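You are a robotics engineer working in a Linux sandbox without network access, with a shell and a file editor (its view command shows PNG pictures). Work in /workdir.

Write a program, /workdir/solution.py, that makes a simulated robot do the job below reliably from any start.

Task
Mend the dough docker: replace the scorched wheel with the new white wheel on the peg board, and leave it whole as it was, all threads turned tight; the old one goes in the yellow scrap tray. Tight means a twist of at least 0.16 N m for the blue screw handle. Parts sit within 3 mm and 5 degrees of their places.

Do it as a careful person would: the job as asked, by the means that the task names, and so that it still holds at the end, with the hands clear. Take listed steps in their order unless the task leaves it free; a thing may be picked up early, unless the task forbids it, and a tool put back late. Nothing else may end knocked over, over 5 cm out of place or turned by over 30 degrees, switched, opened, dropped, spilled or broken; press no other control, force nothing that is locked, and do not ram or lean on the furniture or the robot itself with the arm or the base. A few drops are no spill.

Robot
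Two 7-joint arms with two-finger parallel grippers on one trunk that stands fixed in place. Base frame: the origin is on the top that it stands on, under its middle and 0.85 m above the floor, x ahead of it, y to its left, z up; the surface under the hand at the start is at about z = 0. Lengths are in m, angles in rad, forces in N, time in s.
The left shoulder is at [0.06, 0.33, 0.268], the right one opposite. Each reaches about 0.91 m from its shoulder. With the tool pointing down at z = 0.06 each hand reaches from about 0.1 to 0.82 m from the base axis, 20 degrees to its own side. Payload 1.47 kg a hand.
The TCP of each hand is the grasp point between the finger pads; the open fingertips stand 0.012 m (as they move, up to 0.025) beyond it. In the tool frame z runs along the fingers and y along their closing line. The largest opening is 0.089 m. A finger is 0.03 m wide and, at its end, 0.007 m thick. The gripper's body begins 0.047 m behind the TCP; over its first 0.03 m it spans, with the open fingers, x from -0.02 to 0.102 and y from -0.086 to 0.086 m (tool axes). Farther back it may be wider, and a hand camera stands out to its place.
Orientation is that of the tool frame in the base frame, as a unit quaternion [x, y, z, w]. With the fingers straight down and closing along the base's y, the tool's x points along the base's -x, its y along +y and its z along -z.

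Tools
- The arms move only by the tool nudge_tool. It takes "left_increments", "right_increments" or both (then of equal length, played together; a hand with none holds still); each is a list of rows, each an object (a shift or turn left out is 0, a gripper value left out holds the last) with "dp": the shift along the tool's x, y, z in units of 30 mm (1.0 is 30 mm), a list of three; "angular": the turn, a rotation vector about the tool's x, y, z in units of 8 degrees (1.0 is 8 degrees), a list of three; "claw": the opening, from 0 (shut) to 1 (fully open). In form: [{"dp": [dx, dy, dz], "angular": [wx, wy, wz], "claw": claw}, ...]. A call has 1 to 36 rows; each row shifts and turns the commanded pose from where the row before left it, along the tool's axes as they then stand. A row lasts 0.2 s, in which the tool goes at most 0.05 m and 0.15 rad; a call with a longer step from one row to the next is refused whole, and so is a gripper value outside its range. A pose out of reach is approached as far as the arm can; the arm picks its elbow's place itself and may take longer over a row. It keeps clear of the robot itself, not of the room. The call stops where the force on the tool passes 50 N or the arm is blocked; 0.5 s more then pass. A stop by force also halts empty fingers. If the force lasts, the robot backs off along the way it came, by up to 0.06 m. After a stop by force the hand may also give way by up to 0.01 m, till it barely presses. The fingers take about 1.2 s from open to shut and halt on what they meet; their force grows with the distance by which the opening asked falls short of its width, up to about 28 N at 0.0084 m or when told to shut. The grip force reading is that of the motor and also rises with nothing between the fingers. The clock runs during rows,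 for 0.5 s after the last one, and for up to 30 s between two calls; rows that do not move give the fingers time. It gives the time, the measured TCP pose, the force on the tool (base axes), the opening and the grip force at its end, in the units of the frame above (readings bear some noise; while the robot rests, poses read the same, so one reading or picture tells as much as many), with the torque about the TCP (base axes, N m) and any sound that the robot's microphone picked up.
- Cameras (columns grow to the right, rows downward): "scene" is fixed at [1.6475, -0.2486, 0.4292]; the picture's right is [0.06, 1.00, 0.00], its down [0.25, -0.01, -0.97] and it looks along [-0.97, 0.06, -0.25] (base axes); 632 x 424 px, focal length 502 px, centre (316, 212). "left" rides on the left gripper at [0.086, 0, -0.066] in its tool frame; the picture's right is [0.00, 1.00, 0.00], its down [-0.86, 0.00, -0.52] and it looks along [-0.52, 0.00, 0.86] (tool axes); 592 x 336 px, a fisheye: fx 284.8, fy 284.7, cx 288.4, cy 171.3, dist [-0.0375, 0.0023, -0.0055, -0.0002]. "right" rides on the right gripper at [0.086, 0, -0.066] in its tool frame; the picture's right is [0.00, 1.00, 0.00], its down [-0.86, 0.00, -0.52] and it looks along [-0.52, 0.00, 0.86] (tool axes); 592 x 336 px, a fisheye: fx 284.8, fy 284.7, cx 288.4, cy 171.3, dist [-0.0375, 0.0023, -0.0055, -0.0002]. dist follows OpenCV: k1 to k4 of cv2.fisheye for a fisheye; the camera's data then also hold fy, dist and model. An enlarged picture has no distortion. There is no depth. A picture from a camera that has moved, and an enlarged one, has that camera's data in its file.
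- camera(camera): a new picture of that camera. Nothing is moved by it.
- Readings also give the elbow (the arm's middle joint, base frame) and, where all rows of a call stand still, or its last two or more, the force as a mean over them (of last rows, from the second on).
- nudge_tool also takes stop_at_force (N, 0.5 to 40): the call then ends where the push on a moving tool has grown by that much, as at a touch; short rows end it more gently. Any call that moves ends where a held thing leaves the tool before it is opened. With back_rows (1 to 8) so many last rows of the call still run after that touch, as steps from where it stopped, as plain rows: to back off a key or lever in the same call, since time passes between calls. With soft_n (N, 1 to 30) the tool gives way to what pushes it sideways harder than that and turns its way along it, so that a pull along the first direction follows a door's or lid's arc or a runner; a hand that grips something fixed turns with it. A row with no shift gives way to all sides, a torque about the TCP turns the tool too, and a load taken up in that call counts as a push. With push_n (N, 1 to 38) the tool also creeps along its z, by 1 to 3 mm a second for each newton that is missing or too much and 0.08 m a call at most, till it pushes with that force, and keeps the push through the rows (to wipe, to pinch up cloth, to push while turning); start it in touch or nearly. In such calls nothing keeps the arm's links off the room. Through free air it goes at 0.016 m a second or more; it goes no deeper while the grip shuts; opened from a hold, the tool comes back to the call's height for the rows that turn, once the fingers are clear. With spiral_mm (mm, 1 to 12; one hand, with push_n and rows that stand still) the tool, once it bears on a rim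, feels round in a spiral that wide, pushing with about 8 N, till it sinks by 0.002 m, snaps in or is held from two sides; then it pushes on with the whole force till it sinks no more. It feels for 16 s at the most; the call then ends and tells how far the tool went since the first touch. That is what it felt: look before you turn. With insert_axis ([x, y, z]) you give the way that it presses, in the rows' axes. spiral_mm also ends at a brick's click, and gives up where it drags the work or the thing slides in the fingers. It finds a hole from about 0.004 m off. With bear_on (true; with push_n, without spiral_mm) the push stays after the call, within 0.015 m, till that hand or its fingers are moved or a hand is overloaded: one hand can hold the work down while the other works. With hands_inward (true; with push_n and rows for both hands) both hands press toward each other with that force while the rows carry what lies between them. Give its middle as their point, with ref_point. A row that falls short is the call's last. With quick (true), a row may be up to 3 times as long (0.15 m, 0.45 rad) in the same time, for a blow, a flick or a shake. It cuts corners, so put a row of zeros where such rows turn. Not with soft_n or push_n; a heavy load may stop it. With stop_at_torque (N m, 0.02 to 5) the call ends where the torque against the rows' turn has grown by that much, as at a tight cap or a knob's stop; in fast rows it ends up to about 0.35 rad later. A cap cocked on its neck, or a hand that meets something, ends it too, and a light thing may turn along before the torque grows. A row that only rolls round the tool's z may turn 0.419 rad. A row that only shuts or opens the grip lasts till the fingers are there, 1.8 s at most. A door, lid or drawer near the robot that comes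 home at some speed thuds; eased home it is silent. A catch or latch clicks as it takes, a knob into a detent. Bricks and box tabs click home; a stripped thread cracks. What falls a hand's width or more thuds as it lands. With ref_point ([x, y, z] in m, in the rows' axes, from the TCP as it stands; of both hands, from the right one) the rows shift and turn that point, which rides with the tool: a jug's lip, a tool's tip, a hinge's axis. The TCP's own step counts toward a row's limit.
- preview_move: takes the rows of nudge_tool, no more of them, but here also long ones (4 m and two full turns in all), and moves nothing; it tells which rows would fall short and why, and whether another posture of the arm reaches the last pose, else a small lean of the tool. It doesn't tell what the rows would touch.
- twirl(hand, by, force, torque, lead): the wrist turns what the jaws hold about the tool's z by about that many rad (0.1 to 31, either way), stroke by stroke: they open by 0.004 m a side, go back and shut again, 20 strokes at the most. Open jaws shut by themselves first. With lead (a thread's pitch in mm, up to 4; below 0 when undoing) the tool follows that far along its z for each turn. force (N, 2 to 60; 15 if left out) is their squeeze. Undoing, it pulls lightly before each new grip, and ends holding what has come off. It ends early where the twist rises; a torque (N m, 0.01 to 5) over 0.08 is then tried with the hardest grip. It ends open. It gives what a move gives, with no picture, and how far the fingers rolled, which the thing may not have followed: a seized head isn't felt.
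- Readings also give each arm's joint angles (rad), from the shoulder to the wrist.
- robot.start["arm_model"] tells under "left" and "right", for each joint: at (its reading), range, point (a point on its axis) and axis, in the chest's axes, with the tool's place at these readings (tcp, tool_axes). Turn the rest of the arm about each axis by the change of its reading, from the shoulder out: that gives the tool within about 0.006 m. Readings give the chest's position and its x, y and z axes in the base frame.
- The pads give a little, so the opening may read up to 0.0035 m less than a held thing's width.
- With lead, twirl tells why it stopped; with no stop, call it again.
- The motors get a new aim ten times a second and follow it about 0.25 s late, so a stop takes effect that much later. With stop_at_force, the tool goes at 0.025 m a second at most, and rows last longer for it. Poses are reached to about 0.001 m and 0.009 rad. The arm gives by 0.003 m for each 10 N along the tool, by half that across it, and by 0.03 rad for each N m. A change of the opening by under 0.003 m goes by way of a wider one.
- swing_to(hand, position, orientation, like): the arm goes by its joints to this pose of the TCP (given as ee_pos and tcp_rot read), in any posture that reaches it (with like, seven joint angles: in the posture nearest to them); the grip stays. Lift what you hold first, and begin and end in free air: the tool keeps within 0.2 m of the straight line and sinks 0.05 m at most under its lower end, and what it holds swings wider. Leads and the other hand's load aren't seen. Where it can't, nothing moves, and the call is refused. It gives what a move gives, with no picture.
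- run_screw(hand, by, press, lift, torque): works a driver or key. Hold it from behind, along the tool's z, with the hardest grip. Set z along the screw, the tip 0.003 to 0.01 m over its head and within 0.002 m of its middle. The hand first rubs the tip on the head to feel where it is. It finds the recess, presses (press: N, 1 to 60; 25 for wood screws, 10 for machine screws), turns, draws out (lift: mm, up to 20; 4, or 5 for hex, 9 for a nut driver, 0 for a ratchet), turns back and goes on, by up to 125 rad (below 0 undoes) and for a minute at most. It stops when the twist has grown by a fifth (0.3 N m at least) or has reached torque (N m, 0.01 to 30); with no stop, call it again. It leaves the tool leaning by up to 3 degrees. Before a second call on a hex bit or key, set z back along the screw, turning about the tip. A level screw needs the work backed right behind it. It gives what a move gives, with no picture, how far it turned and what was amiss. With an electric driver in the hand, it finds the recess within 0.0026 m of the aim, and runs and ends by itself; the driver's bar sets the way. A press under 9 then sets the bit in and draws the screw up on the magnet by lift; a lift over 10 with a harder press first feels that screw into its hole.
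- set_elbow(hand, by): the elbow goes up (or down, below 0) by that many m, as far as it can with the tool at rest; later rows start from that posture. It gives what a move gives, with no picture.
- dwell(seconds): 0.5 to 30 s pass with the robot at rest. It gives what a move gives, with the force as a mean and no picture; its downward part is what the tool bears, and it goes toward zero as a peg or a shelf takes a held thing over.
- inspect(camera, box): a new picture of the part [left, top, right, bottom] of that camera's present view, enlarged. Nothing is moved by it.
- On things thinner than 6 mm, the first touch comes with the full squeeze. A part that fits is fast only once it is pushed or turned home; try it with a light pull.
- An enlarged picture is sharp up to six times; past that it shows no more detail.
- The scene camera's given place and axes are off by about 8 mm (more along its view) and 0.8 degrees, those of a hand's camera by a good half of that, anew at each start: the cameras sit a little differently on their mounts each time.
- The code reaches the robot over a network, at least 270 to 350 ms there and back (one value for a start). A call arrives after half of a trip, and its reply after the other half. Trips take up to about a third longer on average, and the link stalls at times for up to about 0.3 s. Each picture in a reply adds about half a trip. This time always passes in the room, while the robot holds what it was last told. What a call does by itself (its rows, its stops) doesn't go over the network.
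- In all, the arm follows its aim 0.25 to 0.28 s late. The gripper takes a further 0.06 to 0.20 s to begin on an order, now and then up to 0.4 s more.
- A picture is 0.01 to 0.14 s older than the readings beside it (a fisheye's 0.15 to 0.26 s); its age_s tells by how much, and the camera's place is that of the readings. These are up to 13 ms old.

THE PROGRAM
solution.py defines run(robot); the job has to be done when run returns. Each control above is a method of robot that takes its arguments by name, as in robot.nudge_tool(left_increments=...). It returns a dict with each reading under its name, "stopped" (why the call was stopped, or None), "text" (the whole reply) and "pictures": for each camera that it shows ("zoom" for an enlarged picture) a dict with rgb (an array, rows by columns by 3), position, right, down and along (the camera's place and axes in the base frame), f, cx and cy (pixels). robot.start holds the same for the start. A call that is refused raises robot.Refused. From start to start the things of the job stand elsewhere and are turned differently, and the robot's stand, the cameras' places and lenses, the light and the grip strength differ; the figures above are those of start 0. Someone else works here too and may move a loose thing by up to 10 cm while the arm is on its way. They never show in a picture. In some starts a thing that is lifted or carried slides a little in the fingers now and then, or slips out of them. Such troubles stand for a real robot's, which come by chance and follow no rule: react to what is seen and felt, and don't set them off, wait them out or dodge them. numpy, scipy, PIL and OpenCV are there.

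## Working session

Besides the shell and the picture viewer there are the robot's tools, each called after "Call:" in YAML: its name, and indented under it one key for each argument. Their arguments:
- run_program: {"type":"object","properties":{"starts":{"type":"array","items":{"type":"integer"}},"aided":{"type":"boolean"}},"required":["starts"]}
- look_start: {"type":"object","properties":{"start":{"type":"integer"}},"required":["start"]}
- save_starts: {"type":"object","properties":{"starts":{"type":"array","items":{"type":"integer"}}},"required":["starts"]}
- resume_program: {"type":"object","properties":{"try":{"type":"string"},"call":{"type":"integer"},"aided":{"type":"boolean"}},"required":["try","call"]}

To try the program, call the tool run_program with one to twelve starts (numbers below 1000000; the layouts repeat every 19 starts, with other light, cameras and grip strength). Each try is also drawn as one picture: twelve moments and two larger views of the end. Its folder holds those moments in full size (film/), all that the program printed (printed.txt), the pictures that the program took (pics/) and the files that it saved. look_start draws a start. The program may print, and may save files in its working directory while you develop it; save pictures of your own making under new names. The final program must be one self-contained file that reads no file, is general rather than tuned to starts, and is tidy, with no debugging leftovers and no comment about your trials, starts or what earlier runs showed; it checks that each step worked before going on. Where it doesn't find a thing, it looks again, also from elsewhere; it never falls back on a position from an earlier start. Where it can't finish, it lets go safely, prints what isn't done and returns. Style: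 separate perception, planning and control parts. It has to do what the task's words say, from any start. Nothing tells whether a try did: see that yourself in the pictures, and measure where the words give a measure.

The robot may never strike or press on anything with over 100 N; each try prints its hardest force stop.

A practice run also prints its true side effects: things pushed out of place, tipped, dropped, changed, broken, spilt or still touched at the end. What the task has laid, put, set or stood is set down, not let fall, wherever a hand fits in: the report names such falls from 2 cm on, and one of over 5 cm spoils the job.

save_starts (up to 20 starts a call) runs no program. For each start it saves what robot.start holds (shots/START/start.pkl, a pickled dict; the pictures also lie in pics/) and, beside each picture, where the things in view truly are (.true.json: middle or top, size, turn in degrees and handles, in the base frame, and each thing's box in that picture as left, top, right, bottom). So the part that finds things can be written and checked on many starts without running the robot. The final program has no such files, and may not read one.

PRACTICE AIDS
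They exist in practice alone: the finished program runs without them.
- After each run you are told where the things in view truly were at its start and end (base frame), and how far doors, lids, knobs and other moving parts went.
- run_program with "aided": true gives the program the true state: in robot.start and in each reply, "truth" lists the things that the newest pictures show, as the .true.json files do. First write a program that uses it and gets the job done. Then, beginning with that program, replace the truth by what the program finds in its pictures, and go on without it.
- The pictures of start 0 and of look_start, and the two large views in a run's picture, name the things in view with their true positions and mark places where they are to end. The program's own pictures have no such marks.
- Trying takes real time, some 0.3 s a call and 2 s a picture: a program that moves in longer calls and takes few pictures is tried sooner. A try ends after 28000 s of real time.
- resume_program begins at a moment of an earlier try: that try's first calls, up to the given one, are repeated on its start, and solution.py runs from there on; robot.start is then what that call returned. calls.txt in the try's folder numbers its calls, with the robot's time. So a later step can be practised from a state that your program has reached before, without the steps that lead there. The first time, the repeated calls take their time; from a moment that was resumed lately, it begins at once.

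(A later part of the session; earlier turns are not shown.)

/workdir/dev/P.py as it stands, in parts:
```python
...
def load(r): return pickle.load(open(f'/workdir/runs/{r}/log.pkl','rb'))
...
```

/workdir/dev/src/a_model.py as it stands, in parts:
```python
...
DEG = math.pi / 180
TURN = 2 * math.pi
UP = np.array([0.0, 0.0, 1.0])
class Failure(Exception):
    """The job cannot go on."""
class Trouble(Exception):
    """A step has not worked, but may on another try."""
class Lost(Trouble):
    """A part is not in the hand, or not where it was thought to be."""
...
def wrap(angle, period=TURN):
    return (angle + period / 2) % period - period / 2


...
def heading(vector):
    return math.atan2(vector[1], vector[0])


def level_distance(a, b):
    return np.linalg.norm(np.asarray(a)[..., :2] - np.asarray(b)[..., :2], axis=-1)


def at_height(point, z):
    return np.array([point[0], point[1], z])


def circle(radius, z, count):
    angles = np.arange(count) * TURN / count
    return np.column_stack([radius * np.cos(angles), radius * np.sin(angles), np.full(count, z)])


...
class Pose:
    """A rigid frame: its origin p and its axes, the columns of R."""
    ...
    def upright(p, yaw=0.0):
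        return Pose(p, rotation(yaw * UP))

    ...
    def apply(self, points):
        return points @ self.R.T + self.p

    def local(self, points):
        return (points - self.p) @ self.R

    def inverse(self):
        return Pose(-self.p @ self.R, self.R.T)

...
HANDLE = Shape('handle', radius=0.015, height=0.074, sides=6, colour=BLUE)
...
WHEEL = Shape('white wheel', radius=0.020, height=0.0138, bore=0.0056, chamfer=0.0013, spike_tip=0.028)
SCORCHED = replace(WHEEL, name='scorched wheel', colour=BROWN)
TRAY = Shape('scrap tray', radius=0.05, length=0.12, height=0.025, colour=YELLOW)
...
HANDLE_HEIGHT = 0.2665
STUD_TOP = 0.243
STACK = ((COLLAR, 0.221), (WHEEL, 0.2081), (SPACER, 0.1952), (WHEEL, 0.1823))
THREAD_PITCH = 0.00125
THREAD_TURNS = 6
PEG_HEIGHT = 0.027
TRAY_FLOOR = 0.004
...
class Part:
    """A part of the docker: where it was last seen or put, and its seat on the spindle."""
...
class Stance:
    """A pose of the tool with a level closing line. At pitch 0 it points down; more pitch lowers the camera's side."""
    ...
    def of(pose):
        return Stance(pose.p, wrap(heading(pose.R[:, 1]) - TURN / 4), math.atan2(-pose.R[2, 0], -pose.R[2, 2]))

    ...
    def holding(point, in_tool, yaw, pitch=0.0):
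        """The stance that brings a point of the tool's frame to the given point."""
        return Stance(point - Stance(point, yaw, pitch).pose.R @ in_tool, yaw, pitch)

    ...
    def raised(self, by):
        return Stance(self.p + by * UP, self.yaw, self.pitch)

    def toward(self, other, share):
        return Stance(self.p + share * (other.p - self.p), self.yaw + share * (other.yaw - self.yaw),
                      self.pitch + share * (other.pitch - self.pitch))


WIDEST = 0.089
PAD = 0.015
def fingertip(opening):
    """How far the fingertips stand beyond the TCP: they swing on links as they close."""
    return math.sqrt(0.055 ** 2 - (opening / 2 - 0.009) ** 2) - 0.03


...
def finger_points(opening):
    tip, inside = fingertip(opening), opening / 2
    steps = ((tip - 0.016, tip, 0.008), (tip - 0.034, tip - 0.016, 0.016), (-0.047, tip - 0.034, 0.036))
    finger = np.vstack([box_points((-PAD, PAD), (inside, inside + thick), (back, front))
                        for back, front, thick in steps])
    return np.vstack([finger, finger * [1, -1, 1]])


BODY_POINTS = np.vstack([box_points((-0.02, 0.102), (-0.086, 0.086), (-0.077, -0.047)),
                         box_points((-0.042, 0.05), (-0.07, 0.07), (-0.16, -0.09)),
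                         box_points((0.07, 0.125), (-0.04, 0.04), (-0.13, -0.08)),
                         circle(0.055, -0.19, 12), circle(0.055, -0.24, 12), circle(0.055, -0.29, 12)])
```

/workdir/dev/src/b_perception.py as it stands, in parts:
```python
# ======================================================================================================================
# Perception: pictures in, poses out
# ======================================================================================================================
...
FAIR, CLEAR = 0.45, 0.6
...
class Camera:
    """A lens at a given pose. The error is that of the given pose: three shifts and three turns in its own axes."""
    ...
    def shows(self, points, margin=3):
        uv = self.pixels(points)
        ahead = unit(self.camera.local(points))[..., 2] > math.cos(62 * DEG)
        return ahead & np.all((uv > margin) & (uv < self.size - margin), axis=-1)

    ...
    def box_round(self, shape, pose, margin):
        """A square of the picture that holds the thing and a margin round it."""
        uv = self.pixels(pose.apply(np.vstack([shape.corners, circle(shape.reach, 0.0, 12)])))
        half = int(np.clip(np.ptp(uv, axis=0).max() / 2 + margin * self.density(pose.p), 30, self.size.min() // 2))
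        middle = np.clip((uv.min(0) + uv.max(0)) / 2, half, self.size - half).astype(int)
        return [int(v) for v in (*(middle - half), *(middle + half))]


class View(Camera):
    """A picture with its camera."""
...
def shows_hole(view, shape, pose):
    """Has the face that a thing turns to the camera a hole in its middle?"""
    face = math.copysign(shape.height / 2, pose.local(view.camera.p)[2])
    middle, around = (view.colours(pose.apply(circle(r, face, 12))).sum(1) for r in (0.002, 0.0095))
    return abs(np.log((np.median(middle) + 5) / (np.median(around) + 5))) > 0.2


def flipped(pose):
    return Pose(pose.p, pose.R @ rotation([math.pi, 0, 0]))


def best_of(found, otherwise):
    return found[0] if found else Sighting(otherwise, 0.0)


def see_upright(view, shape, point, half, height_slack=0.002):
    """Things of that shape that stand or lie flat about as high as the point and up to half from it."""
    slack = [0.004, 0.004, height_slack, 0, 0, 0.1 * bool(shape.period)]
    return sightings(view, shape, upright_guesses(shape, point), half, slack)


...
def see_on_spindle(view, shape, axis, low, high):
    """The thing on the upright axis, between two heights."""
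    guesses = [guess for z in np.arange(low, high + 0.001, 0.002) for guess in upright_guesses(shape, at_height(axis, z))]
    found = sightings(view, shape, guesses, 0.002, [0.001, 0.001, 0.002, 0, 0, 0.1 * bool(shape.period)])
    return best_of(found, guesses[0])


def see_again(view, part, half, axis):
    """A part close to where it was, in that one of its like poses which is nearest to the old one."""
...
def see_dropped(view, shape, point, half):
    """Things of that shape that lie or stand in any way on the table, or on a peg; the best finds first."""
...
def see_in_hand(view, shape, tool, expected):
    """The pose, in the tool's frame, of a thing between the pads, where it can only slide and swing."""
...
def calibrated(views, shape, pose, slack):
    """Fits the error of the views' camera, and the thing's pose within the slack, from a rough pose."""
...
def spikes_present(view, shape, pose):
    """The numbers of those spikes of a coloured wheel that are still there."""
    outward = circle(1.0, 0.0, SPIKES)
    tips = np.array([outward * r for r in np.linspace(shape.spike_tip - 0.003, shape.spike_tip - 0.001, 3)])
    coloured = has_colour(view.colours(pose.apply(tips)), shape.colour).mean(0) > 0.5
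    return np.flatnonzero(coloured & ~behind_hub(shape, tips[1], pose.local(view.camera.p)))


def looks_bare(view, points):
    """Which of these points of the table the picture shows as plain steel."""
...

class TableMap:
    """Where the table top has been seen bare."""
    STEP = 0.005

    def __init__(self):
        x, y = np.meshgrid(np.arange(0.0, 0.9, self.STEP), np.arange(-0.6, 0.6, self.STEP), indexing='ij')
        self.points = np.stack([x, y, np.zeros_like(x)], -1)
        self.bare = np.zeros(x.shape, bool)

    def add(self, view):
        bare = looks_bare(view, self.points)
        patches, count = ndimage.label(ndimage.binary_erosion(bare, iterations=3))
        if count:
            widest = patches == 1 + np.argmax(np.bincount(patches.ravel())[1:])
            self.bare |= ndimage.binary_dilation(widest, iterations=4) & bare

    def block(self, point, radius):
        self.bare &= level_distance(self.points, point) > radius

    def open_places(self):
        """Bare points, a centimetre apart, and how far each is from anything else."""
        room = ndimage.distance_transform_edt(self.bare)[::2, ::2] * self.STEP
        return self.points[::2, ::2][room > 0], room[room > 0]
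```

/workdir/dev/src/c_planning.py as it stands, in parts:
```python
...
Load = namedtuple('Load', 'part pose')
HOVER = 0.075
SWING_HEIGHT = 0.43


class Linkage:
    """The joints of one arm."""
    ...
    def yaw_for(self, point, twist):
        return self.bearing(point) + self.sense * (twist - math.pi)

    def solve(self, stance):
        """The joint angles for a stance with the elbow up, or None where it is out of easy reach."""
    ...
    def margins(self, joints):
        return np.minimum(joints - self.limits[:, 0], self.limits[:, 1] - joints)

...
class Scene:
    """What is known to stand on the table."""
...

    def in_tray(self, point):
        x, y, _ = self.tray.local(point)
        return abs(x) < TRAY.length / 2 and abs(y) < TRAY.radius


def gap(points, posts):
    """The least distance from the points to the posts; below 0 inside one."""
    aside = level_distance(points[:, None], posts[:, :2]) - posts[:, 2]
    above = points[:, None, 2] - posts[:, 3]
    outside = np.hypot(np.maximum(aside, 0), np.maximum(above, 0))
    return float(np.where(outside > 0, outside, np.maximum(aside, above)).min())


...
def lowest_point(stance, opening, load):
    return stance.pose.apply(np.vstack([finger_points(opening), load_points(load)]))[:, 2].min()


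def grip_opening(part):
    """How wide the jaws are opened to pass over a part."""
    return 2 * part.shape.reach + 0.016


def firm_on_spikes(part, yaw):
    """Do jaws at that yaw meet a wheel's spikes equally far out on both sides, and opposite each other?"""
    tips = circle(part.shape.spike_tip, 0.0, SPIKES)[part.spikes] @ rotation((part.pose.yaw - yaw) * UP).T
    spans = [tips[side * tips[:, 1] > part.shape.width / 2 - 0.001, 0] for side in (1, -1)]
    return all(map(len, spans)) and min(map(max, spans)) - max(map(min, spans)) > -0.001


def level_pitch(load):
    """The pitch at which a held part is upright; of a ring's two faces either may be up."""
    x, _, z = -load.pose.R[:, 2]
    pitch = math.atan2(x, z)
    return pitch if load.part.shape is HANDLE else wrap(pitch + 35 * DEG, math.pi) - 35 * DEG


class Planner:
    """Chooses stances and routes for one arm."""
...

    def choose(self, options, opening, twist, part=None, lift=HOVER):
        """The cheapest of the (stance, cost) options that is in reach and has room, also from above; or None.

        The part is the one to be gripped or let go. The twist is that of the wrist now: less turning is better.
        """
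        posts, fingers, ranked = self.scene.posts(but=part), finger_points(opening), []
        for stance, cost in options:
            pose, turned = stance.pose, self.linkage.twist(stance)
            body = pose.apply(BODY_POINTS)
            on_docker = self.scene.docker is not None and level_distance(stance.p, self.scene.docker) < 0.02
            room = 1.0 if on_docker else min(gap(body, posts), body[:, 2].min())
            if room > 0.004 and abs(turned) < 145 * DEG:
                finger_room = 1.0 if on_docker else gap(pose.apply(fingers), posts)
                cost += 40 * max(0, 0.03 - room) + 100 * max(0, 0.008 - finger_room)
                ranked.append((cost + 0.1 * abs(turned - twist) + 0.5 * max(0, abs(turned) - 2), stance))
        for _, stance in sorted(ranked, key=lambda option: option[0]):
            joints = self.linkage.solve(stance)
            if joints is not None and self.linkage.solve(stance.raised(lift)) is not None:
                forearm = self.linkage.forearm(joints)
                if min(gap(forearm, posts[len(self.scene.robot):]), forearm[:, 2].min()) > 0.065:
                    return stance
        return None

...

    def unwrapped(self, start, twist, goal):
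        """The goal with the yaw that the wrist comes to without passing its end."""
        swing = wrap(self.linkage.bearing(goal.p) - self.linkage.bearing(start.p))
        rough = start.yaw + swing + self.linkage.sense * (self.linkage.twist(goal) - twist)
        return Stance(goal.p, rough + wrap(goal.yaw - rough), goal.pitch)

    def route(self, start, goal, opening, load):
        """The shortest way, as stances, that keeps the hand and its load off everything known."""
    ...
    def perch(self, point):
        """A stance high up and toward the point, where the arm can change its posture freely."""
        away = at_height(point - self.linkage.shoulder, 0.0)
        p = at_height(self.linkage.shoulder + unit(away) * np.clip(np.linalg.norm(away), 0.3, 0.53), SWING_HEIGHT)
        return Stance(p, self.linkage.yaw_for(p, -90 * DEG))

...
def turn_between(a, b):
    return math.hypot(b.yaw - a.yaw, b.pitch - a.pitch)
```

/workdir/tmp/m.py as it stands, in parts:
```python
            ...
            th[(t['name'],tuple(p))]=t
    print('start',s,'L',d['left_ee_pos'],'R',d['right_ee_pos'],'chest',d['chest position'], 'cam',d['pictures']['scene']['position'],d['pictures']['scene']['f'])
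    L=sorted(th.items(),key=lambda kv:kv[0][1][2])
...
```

```bash
cd /workdir/dev/src
python3 - <<'E'
C='c_planning.py'
s=open(C).read()
s=s.replace('''    def in_tray(self, point):''','''    def on_docker(self, point):
        return self.docker is not None and level_distance(point, self.docker) < 0.025

    def headroom(self, stance):
        """How far above a stance the hand, with what it holds, is clear to come and go."""
        return max(0.053, STUD_TOP + 0.046 - stance.p[2]) if self.on_docker(stance.p) else HOVER

    def in_tray(self, point):''')
i=s.index('    def choose(self'); j=s.index('    def unwrapped(self')
s=s[:i]+'''    def choose(self, options, opening, twist, part=None):
        """The cheapest of the (stance, cost) options that is in reach and has room; or None.

        The twist is that of the wrist now: less turning is better. The part is the one to be gripped or let go
        there, for which the hand has to come from above.
        """
        posts, fingers, ranked = self.scene.posts(but=part), finger_points(opening), []
        for stance, cost in options:
            pose, turned = stance.pose, self.linkage.twist(stance)
            body, round_stack = pose.apply(BODY_POINTS), part and self.scene.on_docker(stance.p)
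            room = 1.0 if round_stack else min(gap(body, posts), body[:, 2].min())
            if room > 0.004 and abs(turned) < 145 * DEG:
                finger_room = 1.0 if round_stack else gap(pose.apply(fingers), posts)
                cost += 40 * max(0, 0.03 - room) + 100 * max(0, 0.008 - finger_room)
                ranked.append((cost + 0.1 * abs(turned - twist) + 0.5 * max(0, abs(turned) - 2), stance))
        for _, stance in sorted(ranked, key=lambda option: option[0]):
            joints = self.linkage.solve(stance)
            if joints is None or (part and self.linkage.solve(stance.raised(self.scene.headroom(stance))) is None):
                continue
            forearm = self.linkage.forearm(joints)
            if min(gap(forearm, posts[len(self.scene.robot):]), forearm[:, 2].min()) > 0.065:
                return stance
        return None

    def outlook(self, point, distance, twist, avoid=None):
        """A stance from which the camera sees the point, about that far beyond the fingers; not near the yaw avoid."""
        liked = -20 * DEG if distance > NEAR else 0.0
        options = [(Stance.holding(point, [0.062 - 0.36 * far, 0, far], yaw, pitch),
                    2 * abs(pitch - liked) + 12 * (far - distance))
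                   for yaw in np.arange(0, TURN, 30 * DEG) for pitch in np.array([-20, 0, 20, 35]) * DEG
                   for far in (distance, distance + 0.08) if avoid is None or abs(wrap(yaw - avoid)) > 80 * DEG]
        posts, fingers = self.scene.posts(), finger_points(WIDEST)
        options = [(stance, cost) for stance, cost in options if gap(stance.pose.apply(fingers), posts) > 0.03]
        return self.choose(options, WIDEST, twist)

    def grasp(self, part, twist):
        """A stance in which the jaws shut on the part as it is now; or None."""
        options = fallen_grasps(part) if part.fallen else upright_grasps(part)
        return self.choose(options, grip_opening(part), twist, part)

    def setting(self, load, point, twist, yaws, pitches):
        """A stance that holds the load at the point, as nearly upright as the pitches allow; or None."""
        options = []
        for yaw, pitch in itertools.product(yaws, pitches):
            stance = Stance.holding(point, load.pose.p, yaw, pitch)
            sunk = max(0.0, -lowest_point(stance, load.part.shape.width, load))
            options.append((stance.raised(sunk), 5 * abs(pitch - level_pitch(load))))
        return self.choose(options, grip_opening(load.part), twist, load.part)

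    def laying(self, load, floor, twist, yaws=ALL_ROUND):
        """A stance that sets the load down at a point of a surface. A ring that is let go askew tips flat."""
        level, shape = level_pitch(load), load.part.shape
        pitches = {float(np.clip(level + slant * DEG, -62 * DEG, 40 * DEG)) for slant in (0, 8, 15, 25, 40, -15)}
        pitches = [pitch for pitch in pitches if abs(pitch - level) < (6 if shape is HANDLE else 45) * DEG]
        return self.setting(load, floor + shape.height / 2 * UP, twist, yaws, pitches)

    def seating(self, load, twist):
        """A stance that holds the load in its seat, with its spikes or flats as they were; or None."""
        part, level = load.part, level_pitch(load)
        if abs(level) > (6 if part.shape is HANDLE else 25) * DEG:
            return None
        held_yaw = (Stance(np.zeros(3), 0.0, level).pose @ load.pose).yaw
        period = part.shape.period
        yaws = part.seat.yaw - held_yaw + np.arange(0, TURN - 0.01, period) if period else ALL_ROUND
        return self.setting(load, part.seat.p, twist, yaws, [level])

    def scrapping(self, load, twist):
        """A stance that sets the load in the tray, if it can be with the hand's body on the robot's side."""
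        tray = self.scene.tray
        bearing, floor = self.linkage.bearing(tray.p), at_height(tray.p, TRAY_FLOOR)
        return (self.laying(load, floor, twist, [bearing + wrap(tray.yaw - bearing, math.pi)])
                or self.laying(load, floor, twist))

    def parking(self, load, twist, taker):
        """A free place on the table for the load, within the reach of the taker's arm too."""
        scene, part = self.scene, load.part
        places, room = scene.table.open_places()
        tall = part.shape is HANDLE
        keep_off = [(scene.docker, 0.2 if tall else 0.15), (scene.board, 0.15 if tall else 0.11), (scene.tray.p, 0.14)]
        keep_off += [(post, 0.22) for post in scene.robot]
        keep_off += [(other.pose.p, 0.15 if tall or other.shape is HANDLE else 0.085)
                     for other in scene.parts if other.loose and other is not part]
        crowding = np.max([0.045 - room] + [least - level_distance(places, p) for p, least in keep_off], axis=0)
        stretch = level_distance(places, taker.shoulder) - 0.55
        costs = (level_distance(places, scene.docker) - 0.8 * np.minimum(room, 0.1) + 2 * np.maximum(0, stretch)
                 + 8 * np.maximum(0, crowding) + 100 * (room < 0.03))
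        for _ in range(25):
            if len(costs) and costs.min() < 100:
                place = places[costs.argmin()]
                if self.laying(load, place, twist):
                    return place
                costs[level_distance(places, place) < 0.04] = np.inf
        raise Failure(f'there is no free place for the {part.name}')

'''+s[j:]
s=s.replace('''HOVER = 0.075
SWING_HEIGHT = 0.43
''','''HOVER = 0.075
SWING_HEIGHT = 0.43
NEAR, FAR = 0.11, 0.4
ALL_ROUND = np.arange(24) * TURN / 24
''')
s=s.replace('''def level_pitch(load):''','''def upright_grasps(part):
    """Stances with their costs: the handle by its flats near the top, a ring with the fingertips just above its foot."""
    shape, pose = part.shape, part.pose
    if shape is HANDLE:
        point, depth, step = pose.p + (shape.height / 2 - 0.012) * UP, 0.0, shape.period
    else:
        point, depth, step = pose.p, fingertip(shape.width) + 0.002 - shape.height / 2, 15 * DEG
    pitches = [0, 15, -15, -30] if part.loose else [0] if shape is HANDLE else [0, 15]
    options = []
    for k, yaw in enumerate(pose.yaw + np.arange(0, TURN - 0.01, step)):
        awkward = 0.6 * (k % 2 == 0) + 3 * (not firm_on_spikes(part, yaw)) if shape.spike_tip else 0
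        options += [(Stance.holding(point, [0, 0, depth], yaw, pitch * DEG), awkward + 5 * abs(pitch * DEG))
                    for pitch in pitches]
    return options


def fallen_grasps(part):
    """Stances with their costs, from which pitching the hand sets the part upright."""
    shape, axis = part.shape, part.pose.R[:, 2]
    point = part.pose.p + axis * max(0, shape.height / 2 - 0.02)
    if shape is HANDLE:
        ways = [(-axis, 30, 0), (axis, -52, 1)]
    else:
        ways = [(way, pitch, (15 - pitch) / 30) for way in (axis, -axis) for pitch in (15, 0, -20, -45)]
    options = []
    for way, pitch, cost in ways:
        room_below = (point[2] - 0.002 - PAD * abs(math.sin(pitch * DEG))) / math.cos(pitch * DEG)
        depth = fingertip(shape.width) - np.clip(room_below, 0.001, 0.009)
        options.append((Stance.holding(point, [0, 0, depth], heading(way), pitch * DEG), cost))
    return options


def level_pitch(load):''')
open(C,'w').write(s)
E
cat > d_control.py <<'E'


# ======================================================================================================================
# Control: one arm, its jaws and its camera
# ======================================================================================================================

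SHIFT_UNIT, TURN_UNIT, MOST_ROWS = 0.03, 8 * DEG, 36
STILL = [{}, {}]
WRIST_END = 160 * DEG
MOST_STROKES = 14
SNUG, TIGHT, TIGHT_ENOUGH = 0.13, 0.21, 0.35


class Arm:
    """Plain moves and readings. Every move starts from the measured pose, so one that ends early leaves no error."""

    def __init__(self, robot, name):
        self.robot, self.name = robot, name
        self.load = None
        self.read(robot.start)
        self.lens = robot.start['pictures'][name]
        self.camera_error = np.zeros(6)
        self.mount = self.pose.inverse() @ Camera(self.lens, self.camera_error).given

    def read(self, reply):
        def reading(key):
            return np.array(reply[f'{self.name}_{key}'])

        self.pose = Pose(reading('ee_pos'), Rotation.from_quat(reading('tcp_rot')).as_matrix())
        self.stance = Stance.of(self.pose)
        self.joints, self.opening = reading('joint angles'), float(reading('gripper_width'))
        self.force = reading('mean force' if f'{self.name}_mean force' in reply else 'contact_force')
        self.torque = reading('torque')
        if self.load and (self.opening < 0.55 * self.load.part.shape.width or 'left the tool' in str(reply['stopped'])):
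            part, self.load = self.load.part, None
            part.pose = Pose.upright(at_height(self.pose.p, part.shape.height / 2))
            raise Lost(f'the {part.name} slipped out of the {self.name} hand')

    @property
    def twist(self):
        return self.joints[6]

    def play(self, rows, **stops):
        """Runs the rows; tells whether one of the stops that were asked for ended them."""
        for first in range(0, len(rows), MOST_ROWS):
            reply = self.robot.nudge_tool(**{f'{self.name}_increments': rows[first:first + MOST_ROWS]}, **stops)
            self.read(reply)
            if reply['stopped'] and (not stops or 'passed its limit' in reply['stopped']):
                raise Trouble(f'the {self.name} hand was stopped')
            if reply['stopped'] or any('out of reach' in key for key in reply):
                return bool(reply['stopped'])
        return False

    def rows(self, poses):
        """The rows that take the tool from where it is through the poses."""
        steps = [a.inverse() @ b for a, b in zip([self.pose] + poses, poses)]
        return [{'dp': (step.p / SHIFT_UNIT).tolist(),
                 'angular': (Rotation.from_matrix(step.R).as_rotvec() / TURN_UNIT).tolist()} for step in steps]

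    def glide(self, stances, step):
        """Rows along straight legs through the stances, with a pause at each corner."""
        poses = []
        for a, b in zip([self.stance] + stances, stances):
            count = math.ceil(max(np.linalg.norm(b.p - a.p) / step, turn_between(a, b) / 0.13))
            poses += [a.toward(b, (k + 1) / count).pose for k in range(count)] + [b.pose] * (b is not stances[-1])
        return self.rows(poses or [stances[-1].pose])

    @staticmethod
    def roll(turn, rise=0.0, step=0.4):
        """Rows that turn the upright tool anticlockwise, as seen from above, while it rises."""
        count = max(1, math.ceil(abs(turn) / step))
        return [{'dp': [0, 0, -rise / count / SHIFT_UNIT], 'angular': [0, 0, -turn / count / TURN_UNIT]}] * count

    def nearest(self, stance):
        return Stance(stance.p, self.stance.yaw + wrap(stance.yaw - self.stance.yaw), stance.pitch)

    def is_at(self, stance, tolerance):
        return (np.linalg.norm(stance.p - self.pose.p) < tolerance
                and turn_between(self.stance, self.nearest(stance)) < 0.01 + 4 * tolerance)

    def follow(self, stances, step=0.035):
        self.play(self.glide(stances, step) + STILL)

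    def settle(self, stance, tolerance=0.0006):
        """Goes straight to a stance close by and takes out what the arm's give leaves of the way."""
        for attempt in range(4):
            if self.is_at(stance, tolerance):
                return
            self.follow([self.stance.toward(self.nearest(stance), 0.8 if attempt else 1.0)], 0.02)
        if not self.is_at(stance, 0.003):
            raise Trouble(f'the {self.name} hand does not come to its place')

    def feel(self, stance, force, step):
        """Goes straight to a stance, step by step; tells whether a touch stopped the hand."""
        return self.play(self.glide([self.nearest(stance)], step), stop_at_force=force)

    def rise(self, by):
        self.follow([self.stance.raised(by)], 0.025)

    def swing(self, stance, joints):
        try:
            self.read(self.robot.swing_to(hand=self.name, position=stance.p.tolist(), like=joints.tolist(),
                                          orientation=Rotation.from_matrix(stance.pose.R).as_quat().tolist()))
        except self.robot.Refused as refusal:
            raise Trouble(f'the {self.name} arm cannot change its posture') from refusal

    def weight(self):
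        """The mean downward force on the resting tool."""
        self.play(STILL * 2)
        return -self.force[2]

    def open(self, opening):
        if self.load:
            self.load.part.pose, self.load = self.pose @ self.load.pose, None
        if abs(self.opening - opening) > 0.002:
            self.play([{'claw': min(1.0, opening / WIDEST)}])

    def grip(self, part):
        """Shuts the jaws on the part, where it was seen."""
        self.play([{'claw': 0.0}])
        narrowest = 2 * part.shape.radius if part.shape is SCORCHED else part.shape.width
        if not narrowest - 0.004 < self.opening < 2 * part.shape.reach + 0.002:
            raise Trouble(f'the jaws did not shut on the {part.name}')
        held = self.pose.inverse() @ part.pose
        self.load = Load(part, Pose(held.p * [1, 0, 1], held.R))

    def view(self):
        return View(self.robot.camera(camera=self.name)['pictures'][self.name], self.camera_error)

    def close_view(self, shape, pose, margin):
        box = Camera(self.lens, self.camera_error, self.pose @ self.mount).box_round(shape, pose, margin)
        return View(self.robot.inspect(camera=self.name, box=box)['pictures']['zoom'], self.camera_error)


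class Hand(Arm):
    """An arm with its planner: the checked moves that the job is made of."""

    def __init__(self, robot, name, planner):
        super().__init__(robot, name)
        self.planner, self.linkage, self.scene = planner, planner.linkage, planner.scene
        self.calibrated = False

    def travel(self, goal):
        """Goes to a stance by a free way. Where a joint nears its end, the arm first takes a fresh posture."""
        for attempt in range(3):
            if self.is_at(goal, 0.012 if attempt else 0.004):
                return
            if attempt or self.linkage.margins(self.joints)[[0, 2, 4]].min() < 0.7:
                self.stretch(self.planner.perch(goal.p))
            self.cross(self.planner.unwrapped(self.stance, self.twist, goal))
        if not self.is_at(goal, 0.012):
            raise Trouble(f'the {self.name} hand does not get to its place')

    def cross(self, goal):
        self.follow(self.planner.route(self.stance, goal, self.opening, self.load))

    def stretch(self, stance):
        """Rises clear of everything and swings to a high stance, with the elbow up."""
        if self.pose.p[2] < SWING_HEIGHT - 0.03:
            self.cross(Stance(self.planner.perch(self.pose.p).p, self.stance.yaw))
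        if self.pose.p[2] < SWING_HEIGHT - 0.03:
            self.rise(SWING_HEIGHT - self.pose.p[2])
        if self.pose.p[2] < SWING_HEIGHT - 0.03:
            raise Trouble(f'the {self.name} hand cannot rise')
        self.swing(stance, self.linkage.solve(stance))

    def rest(self):
        if not self.is_at(self.planner.rest(), 0.03):
            self.stretch(self.planner.rest())

    def withdraw(self):
        self.rise(min(self.scene.headroom(self.stance), max(0.0, SWING_HEIGHT - self.pose.p[2])))

    def aim(self, plan, look):
        """Hovers over the stance that the plan gives, looks, and plans anew till the stance stays; gives it."""
        for attempt in range(4):
            stance = plan()
            if stance is None:
                raise Trouble(f'the {self.name} hand has no stance for that')
            above = stance.raised(self.scene.headroom(stance))
            near = level_distance(above.p, self.pose.p) < 0.02 and turn_between(self.stance, self.nearest(above)) < 0.3
            if attempt and near:
                return stance
            self.travel(above)
            look()
        raise Trouble(f'the {self.name} hand finds no steady aim')

    def look(self, part, half=0.012):
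        """Measures where a part is; tells how far that is from where it was thought to be."""
        found = see_again(self.close_view(part.shape, part.pose, half + 0.002), part, half, self.scene.docker)
        if found.quality < FAIR:
            raise Lost(f'the {part.name} is not where it was')
        moved, part.pose = np.linalg.norm(found.pose.p - part.pose.p), found.pose
        return moved

    def look_at_load(self):
        """Measures how the load sits in the jaws, since it may have slid."""
        part, held = self.load
        view = self.close_view(part.shape, self.pose @ held, 0.012)
        found = see_in_hand(view, part.shape, view.given @ self.mount.inverse(), held)
        if found.quality > FAIR:
            self.load = Load(part, found.pose)

    def look_before_grip(self, part):
        self.look(part)
        if part.fallen and part.shape is HANDLE:
            view = self.close_view(HANDLE, part.pose, 0.005)
            if shows_hole(view, HANDLE, part.pose) == (part.pose.local(view.camera.p)[2] > 0):
                part.pose = flipped(part.pose)

    def take(self, part):
        """Grips a part and lifts it clear; the handle is unscrewed for that."""
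        self.open(grip_opening(part))
        stance = self.aim(lambda: self.planner.grasp(part, self.twist), lambda: self.look_before_grip(part))
        clear = stance.raised(self.scene.headroom(stance))
        self.settle(clear, 0.002)
        if self.feel(stance, 6, 0.005):
            raise Trouble(f'the fingers met something on their way to the {part.name}')
        self.settle(stance)
        if part.loose and self.look(part, 0.006) > 0.003:
            raise Trouble(f'the {part.name} has moved')
        self.grip(part)
        if part.shape is HANDLE and not part.loose:
            self.unscrew()
        start = self.stance
        if self.feel(start.raised(clear.p[2] - start.p[2]), 6, 0.005):
            self.follow([start], 0.005)
            self.open(grip_opening(part))
            raise Trouble(f'the {part.name} is stuck')
        part.loose = True

    def lower(self, stance, gap_above, leeway):
        """Comes down from a little above a stance till the load bears on something, at most the leeway too high."""
        self.settle(stance.raised(gap_above))
        if not (self.feel(stance.raised(0.006), 6, 0.004) or self.feel(stance.raised(-0.007), 3, 0.0012)):
            raise Trouble(f'the {self.load.part.name} does not come to rest')
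        if self.pose.p[2] - stance.p[2] > leeway:
            raise Trouble(f'the {self.load.part.name} has met something on its way down')

    def release(self, opening=None):
        self.open(opening or grip_opening(self.load.part))
        self.withdraw()

    def free_turn(self, way):
        """How far the wrist can still turn anticlockwise (way 1) or clockwise (way -1)."""
        return WRIST_END - way * self.linkage.sense * self.twist

    def stroke(self, rows, **stops):
        """Turns the handle; tells by how much, and whether a stop ended it."""
        before = self.twist
        stopped = self.play(rows, **stops)
        return abs(self.twist - before), stopped

    def regrip(self, way):
        """Lets go of the handle, winds the wrist back by whole flats and grips again, on the docker's axis."""
        handle, height = self.load.part, self.pose.p[2]
        self.open(grip_opening(handle))
        self.play(self.roll(-way * (self.free_turn(-way) // HANDLE.period) * HANDLE.period))
        self.settle(Stance(at_height(self.scene.docker, height), self.stance.yaw), 0.0012)
        self.grip(handle)

    def is_held_down(self):
        """Tries the load with a light pull."""
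        start = self.stance
        held = self.feel(start.raised(0.007), 3, 0.001) or self.weight() > 2.2
        if held:
            self.follow([start], 0.002)
        return held

    def unscrew(self):
        turned = 0.0
        for _ in range(MOST_STROKES):
            turn = self.free_turn(1)
            turned += self.stroke(self.roll(turn, THREAD_PITCH * turn / TURN))[0]
            if turned > (THREAD_TURNS - 0.1) * TURN and not self.is_held_down():
                return
            self.regrip(1)
        self.release()
        raise Failure('the handle does not come off')

    def start_thread(self):
        """The first stroke goes about the docker's axis, however the handle sits in the jaws."""
        axis, turn = self.scene.docker, -self.free_turn(-1)
        angles = np.linspace(0, turn, 1 + math.ceil(abs(turn) / 0.14))[1:]
        about_axis = Pose.upright(axis).inverse() @ self.pose
        poses = [Pose.upright(axis + (THREAD_PITCH * angle / TURN - 0.001) * UP, angle) @ about_axis for angle in angles]
        return self.stroke(self.rows(poses), stop_at_torque=2 * SNUG)[0]

    def screw(self):
        """Turns the handle on: briskly for most of the thread, then slowly till it is snug, then tight."""
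        turned = self.start_thread()
        self.regrip(-1)
        for _ in range(MOST_STROKES):
            brisk = min(self.free_turn(-1), (THREAD_TURNS - 0.25) * TURN - turned)
            turn, step = (brisk, 0.4) if brisk > 0.2 else (self.free_turn(-1) - 25 * DEG, 5 * DEG)
            done, snug = self.stroke(self.roll(-turn, -THREAD_PITCH * turn / TURN, step), stop_at_torque=SNUG)
            turned += done
            if snug and turned > (THREAD_TURNS - 1) * TURN and self.tighten():
                return
            if snug or self.free_turn(-1) < 45 * DEG:
                self.regrip(-1)
        self.release()
        raise Lost('the handle does not come tight')

    def tighten(self):
        """Turns on in small steps; tells whether the twist then stays well above what is asked."""
        twists = []
        for _ in range(10):
            self.play(self.roll(-2 * DEG) + STILL)
            twists.append(self.torque[2])
            if twists[-1] > TIGHT_ENOUGH or (len(twists) > 2 and min(twists[-3:]) > TIGHT):
                return True
        return False
E
cat > e_job.py <<'E'


# ======================================================================================================================
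# The job
# ======================================================================================================================

WORK_MIDDLE, WORK_HALF = np.array([0.5, 0.0, 0.0]), 0.42
SURVEY_POINTS = [np.array([x, y, 0.0]) for y in (0.0, 0.25, -0.25) for x in (0.55, 0.3)]
SEARCH_OFFSETS = [np.zeros(3)] + list(circle(0.22, 0.0, 5))
ATTEMPTS = 10


class Job:
    """The main hand takes the docker apart and builds it up again; the one nearer the tray takes the scrap there."""

    def __init__(self, robot):
        start = robot.start
        chest = Pose(start['chest position'], np.array(start['chest axes']).T)
        linkages = {name: Linkage(start['arm_model'][name], chest) for name in ('left', 'right')}
        self.scene = Scene([linkage.shoulder for linkage in linkages.values()])
        self.hands = [Hand(robot, name, Planner(linkage, self.scene)) for name, linkage in linkages.items()]
        self.views = [View(start['pictures'][hand.name], hand.camera_error) for hand in self.hands]
        self.main = self.second = self.active = self.new_wheel = None
        self.stack, self.parked = [], []

    # ---- the steps ----

    def survey(self):
        scene = self.scene
        scene.tray = next(self.finds(TRAY, TRAY.height / 2, FAIR))
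        self.hands.sort(key=lambda hand: -level_distance(hand.linkage.shoulder, scene.tray.p))
        self.main, self.second = self.hands
        for rough in self.finds(HANDLE, HANDLE_HEIGHT, FAIR):
            if self.measure_docker(rough):
                break
        self.views = list(self.wide_views([at_height(0.6 * scene.docker, 0.0)]))
        self.new_wheel = Part(WHEEL, next(self.finds(WHEEL, PEG_HEIGHT, CLEAR)), loose=True)
        scene.parts.append(self.new_wheel)
        scene.board = self.new_wheel.pose.p

    def take_apart(self):
        while self.stack:
            part = self.stack[-1]
            if part.shape is WHEEL:
                self.retry(part, lambda: self.examine(part))
            if part.shape is SCORCHED:
                return
            self.move(part, self.main)
            self.parked.append(self.stack.pop())
        raise Failure('the scorched wheel lies deeper than the fingers reach')

    def scrap_old_wheel(self):
        self.move(self.stack[-1], self.second, self.put_in_tray)
        self.new_wheel.seat = self.stack.pop().seat

    def build_up(self):
        for part in [self.new_wheel] + self.parked[:0:-1]:
            self.move(part, self.main, self.put_on_spindle)
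            self.stack.append(part)

    def screw_tight(self):
        self.move(self.parked[0], self.main, self.put_on_spindle)

    def let_go(self):
        """Leaves both hands empty and out of the way."""
        for hand in sorted(self.hands, key=lambda hand: hand is not self.active):
            for step in (lambda: hand.load and self.park(hand, hand), hand.rest, lambda: hand.open(WIDEST)):
                try:
                    step()
                except (Trouble, Failure) as trouble:
                    print(f'While letting go: {trouble}.')

    # ---- finding things ----

    def call(self, hand):
        """Makes way for a hand to work. Its camera is first set right on the stack, which the other has measured."""
        if hand is not self.active:
            self.hands[hand is self.hands[0]].rest()
            self.active = hand
            hand.stretch(hand.planner.perch(WORK_MIDDLE))
        if self.main and self.main.calibrated and not hand.calibrated:
            top = next(part for part in self.stack[::-1] if not part.loose)
            self.calibrate(hand, top)
        return hand

    def calibrate(self, hand, part):
        yaw = None
        for _ in range(2):
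            stance = hand.planner.outlook(part.pose.p, NEAR, hand.twist, avoid=yaw)
            if stance:
                hand.travel(stance)
                found, error = calibrated([hand.close_view(part.shape, part.pose, 0.018)], part.shape, part.pose, [0] * 6)
                if found.quality > FAIR:
                    hand.camera_error, hand.calibrated = error, True
                    return
                yaw = stance.yaw
        raise Trouble(f'the {hand.name} camera does not show the {part.name}')

    def look_from(self, point, distance, avoid=None):
        """Brings a camera to bear on the point; gives its hand, or None."""
        for hand in self.hands:
            if hand.planner.outlook(point, distance, hand.twist, avoid):
                self.call(hand).travel(hand.planner.outlook(point, distance, hand.twist, avoid))
                return hand
        return None

    def wide_views(self, points):
        """Pictures of the table round each point, from two sides."""
        for point in points:
            hand = None
            for _ in range(2):
                hand = self.look_from(point, FAR, hand and hand.stance.yaw)
                if not hand:
                    break
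                view = hand.view()
                self.scene.table.add(view)
                yield view

    def finds(self, shape, height, quality):
        """Poses of things like that at that height: in the pictures at hand, then in new ones from all over."""
        for view in itertools.chain(self.views, self.wide_views(SURVEY_POINTS)):
            for found in see_upright(view, shape, at_height(WORK_MIDDLE, height), WORK_HALF)[:2]:
                if found.quality > quality:
                    yield found.pose
        raise Failure(f'the {shape.name} is nowhere to be seen')

    def measure_docker(self, rough):
        """Looks at the handle from four sides, which gives both the docker's axis and the error of the camera."""
        scene, hand = self.scene, self.call(self.main)
        scene.docker, scene.parts = rough.p, [Part(HANDLE, rough)]
        above = rough.p + (HANDLE.height / 2 + 0.042) * UP
        stance = Stance(above, hand.linkage.yaw_for(above, 135 * DEG * hand.linkage.sense))
        if hand.linkage.solve(stance) is None:
            return False
        hand.travel(stance)
        views = [hand.close_view(HANDLE, rough, 0.018)]
        for _ in range(3):
            hand.play(hand.roll(-TURN / 4) + STILL)
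            views.append(hand.close_view(HANDLE, rough, 0.018))
        rough = Pose.upright(at_height(rough.p, HANDLE_HEIGHT))
        found, error = calibrated(views, HANDLE, rough, [0.02, 0.02, 0, 0.005, 0.005, 0.2])
        if found.quality < FAIR:
            return False
        hand.camera_error, hand.calibrated, scene.docker = error, True, found.pose.p
        for shape, height in STACK[::-1] + ((HANDLE, HANDLE_HEIGHT),):
            seat = Pose.upright(at_height(scene.docker, height), found.pose.yaw)
            self.stack.append(Part(shape, seat, seat))
        scene.parts = list(self.stack)
        return True

    def examine(self, wheel):
        """Tells whether the wheel on top of the stack is the scorched one, and notes how its spikes stand."""
        hand = self.call(self.main)
        hand.open(grip_opening(wheel))
        hand.aim(lambda: hand.planner.grasp(wheel, hand.twist), lambda: None)
        view, height = hand.close_view(WHEEL, wheel.seat, 0.008), wheel.seat.p[2]
        found, shape = max(((see_on_spindle(view, shape, self.scene.docker, height - 0.002, height + 0.002), shape)
                            for shape in (WHEEL, SCORCHED)), key=lambda pair: pair[0].quality)
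        if found.quality < FAIR:
            raise Trouble('there is no wheel on top of the stack')
        wheel.shape, wheel.pose, wheel.seat = shape, found.pose, Pose.upright(wheel.seat.p, found.pose.yaw)
        if shape is SCORCHED:
            wheel.spikes = spikes_present(view, shape, found.pose)

    def find_tray(self, hand):
        """Looks at the tray below the hand; if it isn't there, looks for it all over."""
        found = best_of(see_upright(hand.view(), TRAY, self.scene.tray.p, 0.12), self.scene.tray)
        if found.quality > FAIR:
            self.scene.tray = found.pose
        else:
            self.views = []
            self.scene.tray = next(self.finds(TRAY, TRAY.height / 2, FAIR))

    def search(self, part):
        """Finds a part that isn't where it was thought to be: on the spindle, or else on the table."""
        last, shape = part.pose.p, part.shape
        if part.seat and level_distance(last, self.scene.docker) < 0.04 and self.is_on_spindle(part):
            return
        part.loose, part.pose = True, Pose.upright(at_height(last, shape.height / 2))
        others = [other.pose.p for other in self.scene.parts if other.loose and other is not part]
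        for view in self.wide_views([at_height(last, 0.0) + offset for offset in SEARCH_OFFSETS]):
            suspects = []
            for pose, quality in see_dropped(view, shape, last, 0.42):
                if quality > FAIR and all(level_distance(pose.p, p) > 0.025 for p in others + suspects):
                    suspects.append(pose.p)
            if any(self.is_at_point(part, point) for point in suspects[:3]):
                return
        raise Failure(f'the {part.name} is nowhere to be seen')

    def is_on_spindle(self, part):
        hand = self.look_from(part.seat.p, NEAR)
        if hand:
            low = part.seat.p[2] - 0.002
            view = hand.close_view(part.shape, part.seat, 0.03)
            found = see_on_spindle(view, part.shape, self.scene.docker, low, STUD_TOP + part.shape.height / 2)
            if found.quality > CLEAR:
                part.pose, part.loose = found.pose, False
                return True
        return False

    def is_at_point(self, part, point):
        """Has a close look at what may be the part."""
        shape, before = part.shape, part.pose
        part.pose = Pose.upright(point)
        hand = self.look_from(point, NEAR)
        part.pose = before
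        if hand:
            view = hand.close_view(shape, Pose.upright(point), 0.035)
            pose, quality = best_of(see_dropped(view, shape, point, 0.02), before)
            if quality > CLEAR and (not shape.bore or pose.tilt > 1 or shows_hole(view, shape, pose)):
                part.pose = pose
                if shape is SCORCHED:
                    part.spikes = spikes_present(view, shape, pose)
                if shape.bore and not part.fallen and pose.p[2] > PEG_HEIGHT - 0.005:
                    self.scene.board = pose.p
                return True
        return False

    # ---- moving parts ----

    def retry(self, part, attempt):
        """Repeats an attempt with a part till it ends without trouble; after each trouble the hand gets clear."""
        trouble = None
        for _ in range(ATTEMPTS):
            try:
                if trouble:
                    self.recover(part, trouble)
                return attempt()
            except Trouble as error:
                trouble = error
                print(f'Trying again: {trouble}.')
        raise Failure(f'the {part.name} gives too much trouble')

    def recover(self, part, trouble):
        hand = self.active
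        if not hand.load:
            hand.open(max(hand.opening, grip_opening(part)))
        hand.withdraw()
        if isinstance(trouble, Lost):
            self.search(part)

    def move(self, part, hand, deliver=None):
        """Has the hand deliver the part, or park it.

        A part that is still held after a trouble, or that only the other hand reaches, is parked and gripped afresh.
        """
        def attempt():
            for _ in range(3):
                if not self.active.load:
                    able = [h for h in (hand, *self.hands) if h.planner.grasp(part, h.twist)]
                    if not able:
                        raise Failure(f'neither hand can grip the {part.name}')
                    fallen = part.fallen
                    self.call(able[0]).take(part)
                    if deliver and able[0] is hand and not fallen:
                        return deliver(hand)
                self.park(self.active, hand)
                if not deliver:
                    return None
            raise Trouble(f'the {part.name} does not come within reach')

        self.retry(part, attempt)

    def park(self, hand, taker):
        """Sets the load down on a bare place of the table."""
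        part, table = hand.load.part, self.scene.table
        for attempt in range(3):
            place = hand.planner.parking(hand.load, hand.twist, taker.linkage)
            stance = hand.aim(lambda: hand.planner.laying(hand.load, place, hand.twist), hand.look_at_load)
            if is_bare_below(hand.view(), place, hand.pose):
                break
            table.block(place, 0.04)
        hand.lower(stance, 0.025, 0.012)
        hand.release()
        part.pose = Pose.upright(at_height(part.pose.p, part.shape.height / 2), part.pose.yaw)
        hand.look(part)

    def put_in_tray(self, hand):
        def look():
            hand.rise(0.04)
            self.find_tray(hand)
            hand.look_at_load()

        part = hand.load.part
        hand.lower(hand.aim(lambda: hand.planner.scrapping(hand.load, hand.twist), look), 0.035, 0.012)
        hand.release(hand.opening + 0.007)
        part.pose = Pose.upright(at_height(part.pose.p, TRAY_FLOOR + part.shape.height / 2), part.pose.yaw)
        hand.look(part)
        hand.rise(0.04)
        self.find_tray(hand)
        if not self.scene.in_tray(part.pose.p):
            raise Trouble(f'the {part.name} is not in the tray')

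    def put_on_spindle(self, hand):
        """Slides a ring down into its seat, or screws the handle tight; then looks whether it sits right."""
        part = hand.load.part
        handle, foot = part.shape is HANDLE, part.seat.p[2] - part.shape.height / 2
        stance = hand.aim(lambda: hand.planner.seating(hand.load, 2 * hand.linkage.sense if handle else hand.twist),
                          hand.look_at_load)
        if handle:
            thread = THREAD_TURNS * THREAD_PITCH
            hand.lower(stance.raised(thread), STUD_TOP + 0.008 - foot - thread, 0.0035)
            part.loose = False
            hand.screw()
        else:
            hand.lower(stance, STUD_TOP + 0.008 - foot, SHOULDER - 0.003 - foot)
        hand.release()
        part.loose, part.pose = False, part.seat
        hand.look(part, 0.006)
        askew = part.shape.spike_tip and abs(part.pose.yaw - part.seat.yaw) > 4 * DEG
        if askew or abs(part.pose.p[2] - part.seat.p[2]) > 0.002:
            raise Trouble(f'the {part.name} does not sit right')


def run(robot):
    job = Job(robot)
    steps = [('finding the docker, the tray and the new wheel', job.survey),
             ('taking off the parts above the scorched wheel', job.take_apart),
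             ('putting the scorched wheel in the tray', job.scrap_old_wheel),
             ('putting the new wheel and the other rings on', job.build_up),
             ('screwing the handle tight', job.screw_tight)]
    try:
        while steps:
            steps[0][1]()
            del steps[0]
        print('The docker is mended.')
    except (Trouble, Failure, robot.Refused) as reason:
        print(f'Stopped: {reason}. Not done: ' + '; '.join(name for name, _ in steps) + '.')
    job.let_go()
E
python3 - <<'E'
s=open('a_model.py').read()
s=s.replace('STUD_TOP = 0.243\n','SHOULDER, STUD_TOP = 0.2295, 0.243\n')
open('a_model.py','w').write(s)
s=open('b_perception.py').read()
s=s.replace('''class TableMap:''','''def is_bare_below(view, place, tool):
    """Is the table bare round a place below the tool, as far as the fingers and their load let the camera see?"""
    patch = np.array(list(itertools.product(np.arange(-0.01, 0.036, 0.005), np.arange(-0.035, 0.036, 0.005), [0.0])))
    points = Pose.upright(place, heading(view.camera.p - tool.p + 0.05 * tool.R[:, 0])).apply(patch)
    return looks_bare(view, points)[view.shows(points)].mean() > 0.85


class TableMap:''')
open('b_perception.py','w').write(s)
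E
cd ..; python3 -c "import P"; awk 'length>120{print FILENAME": "FNR": "length}' src/*.py
```

```text
src/b_perception.py: 322: 122
src/c_planning.py: 135: 121
src/d_control.py: 286: 121
src/e_job.py: 92: 122
```

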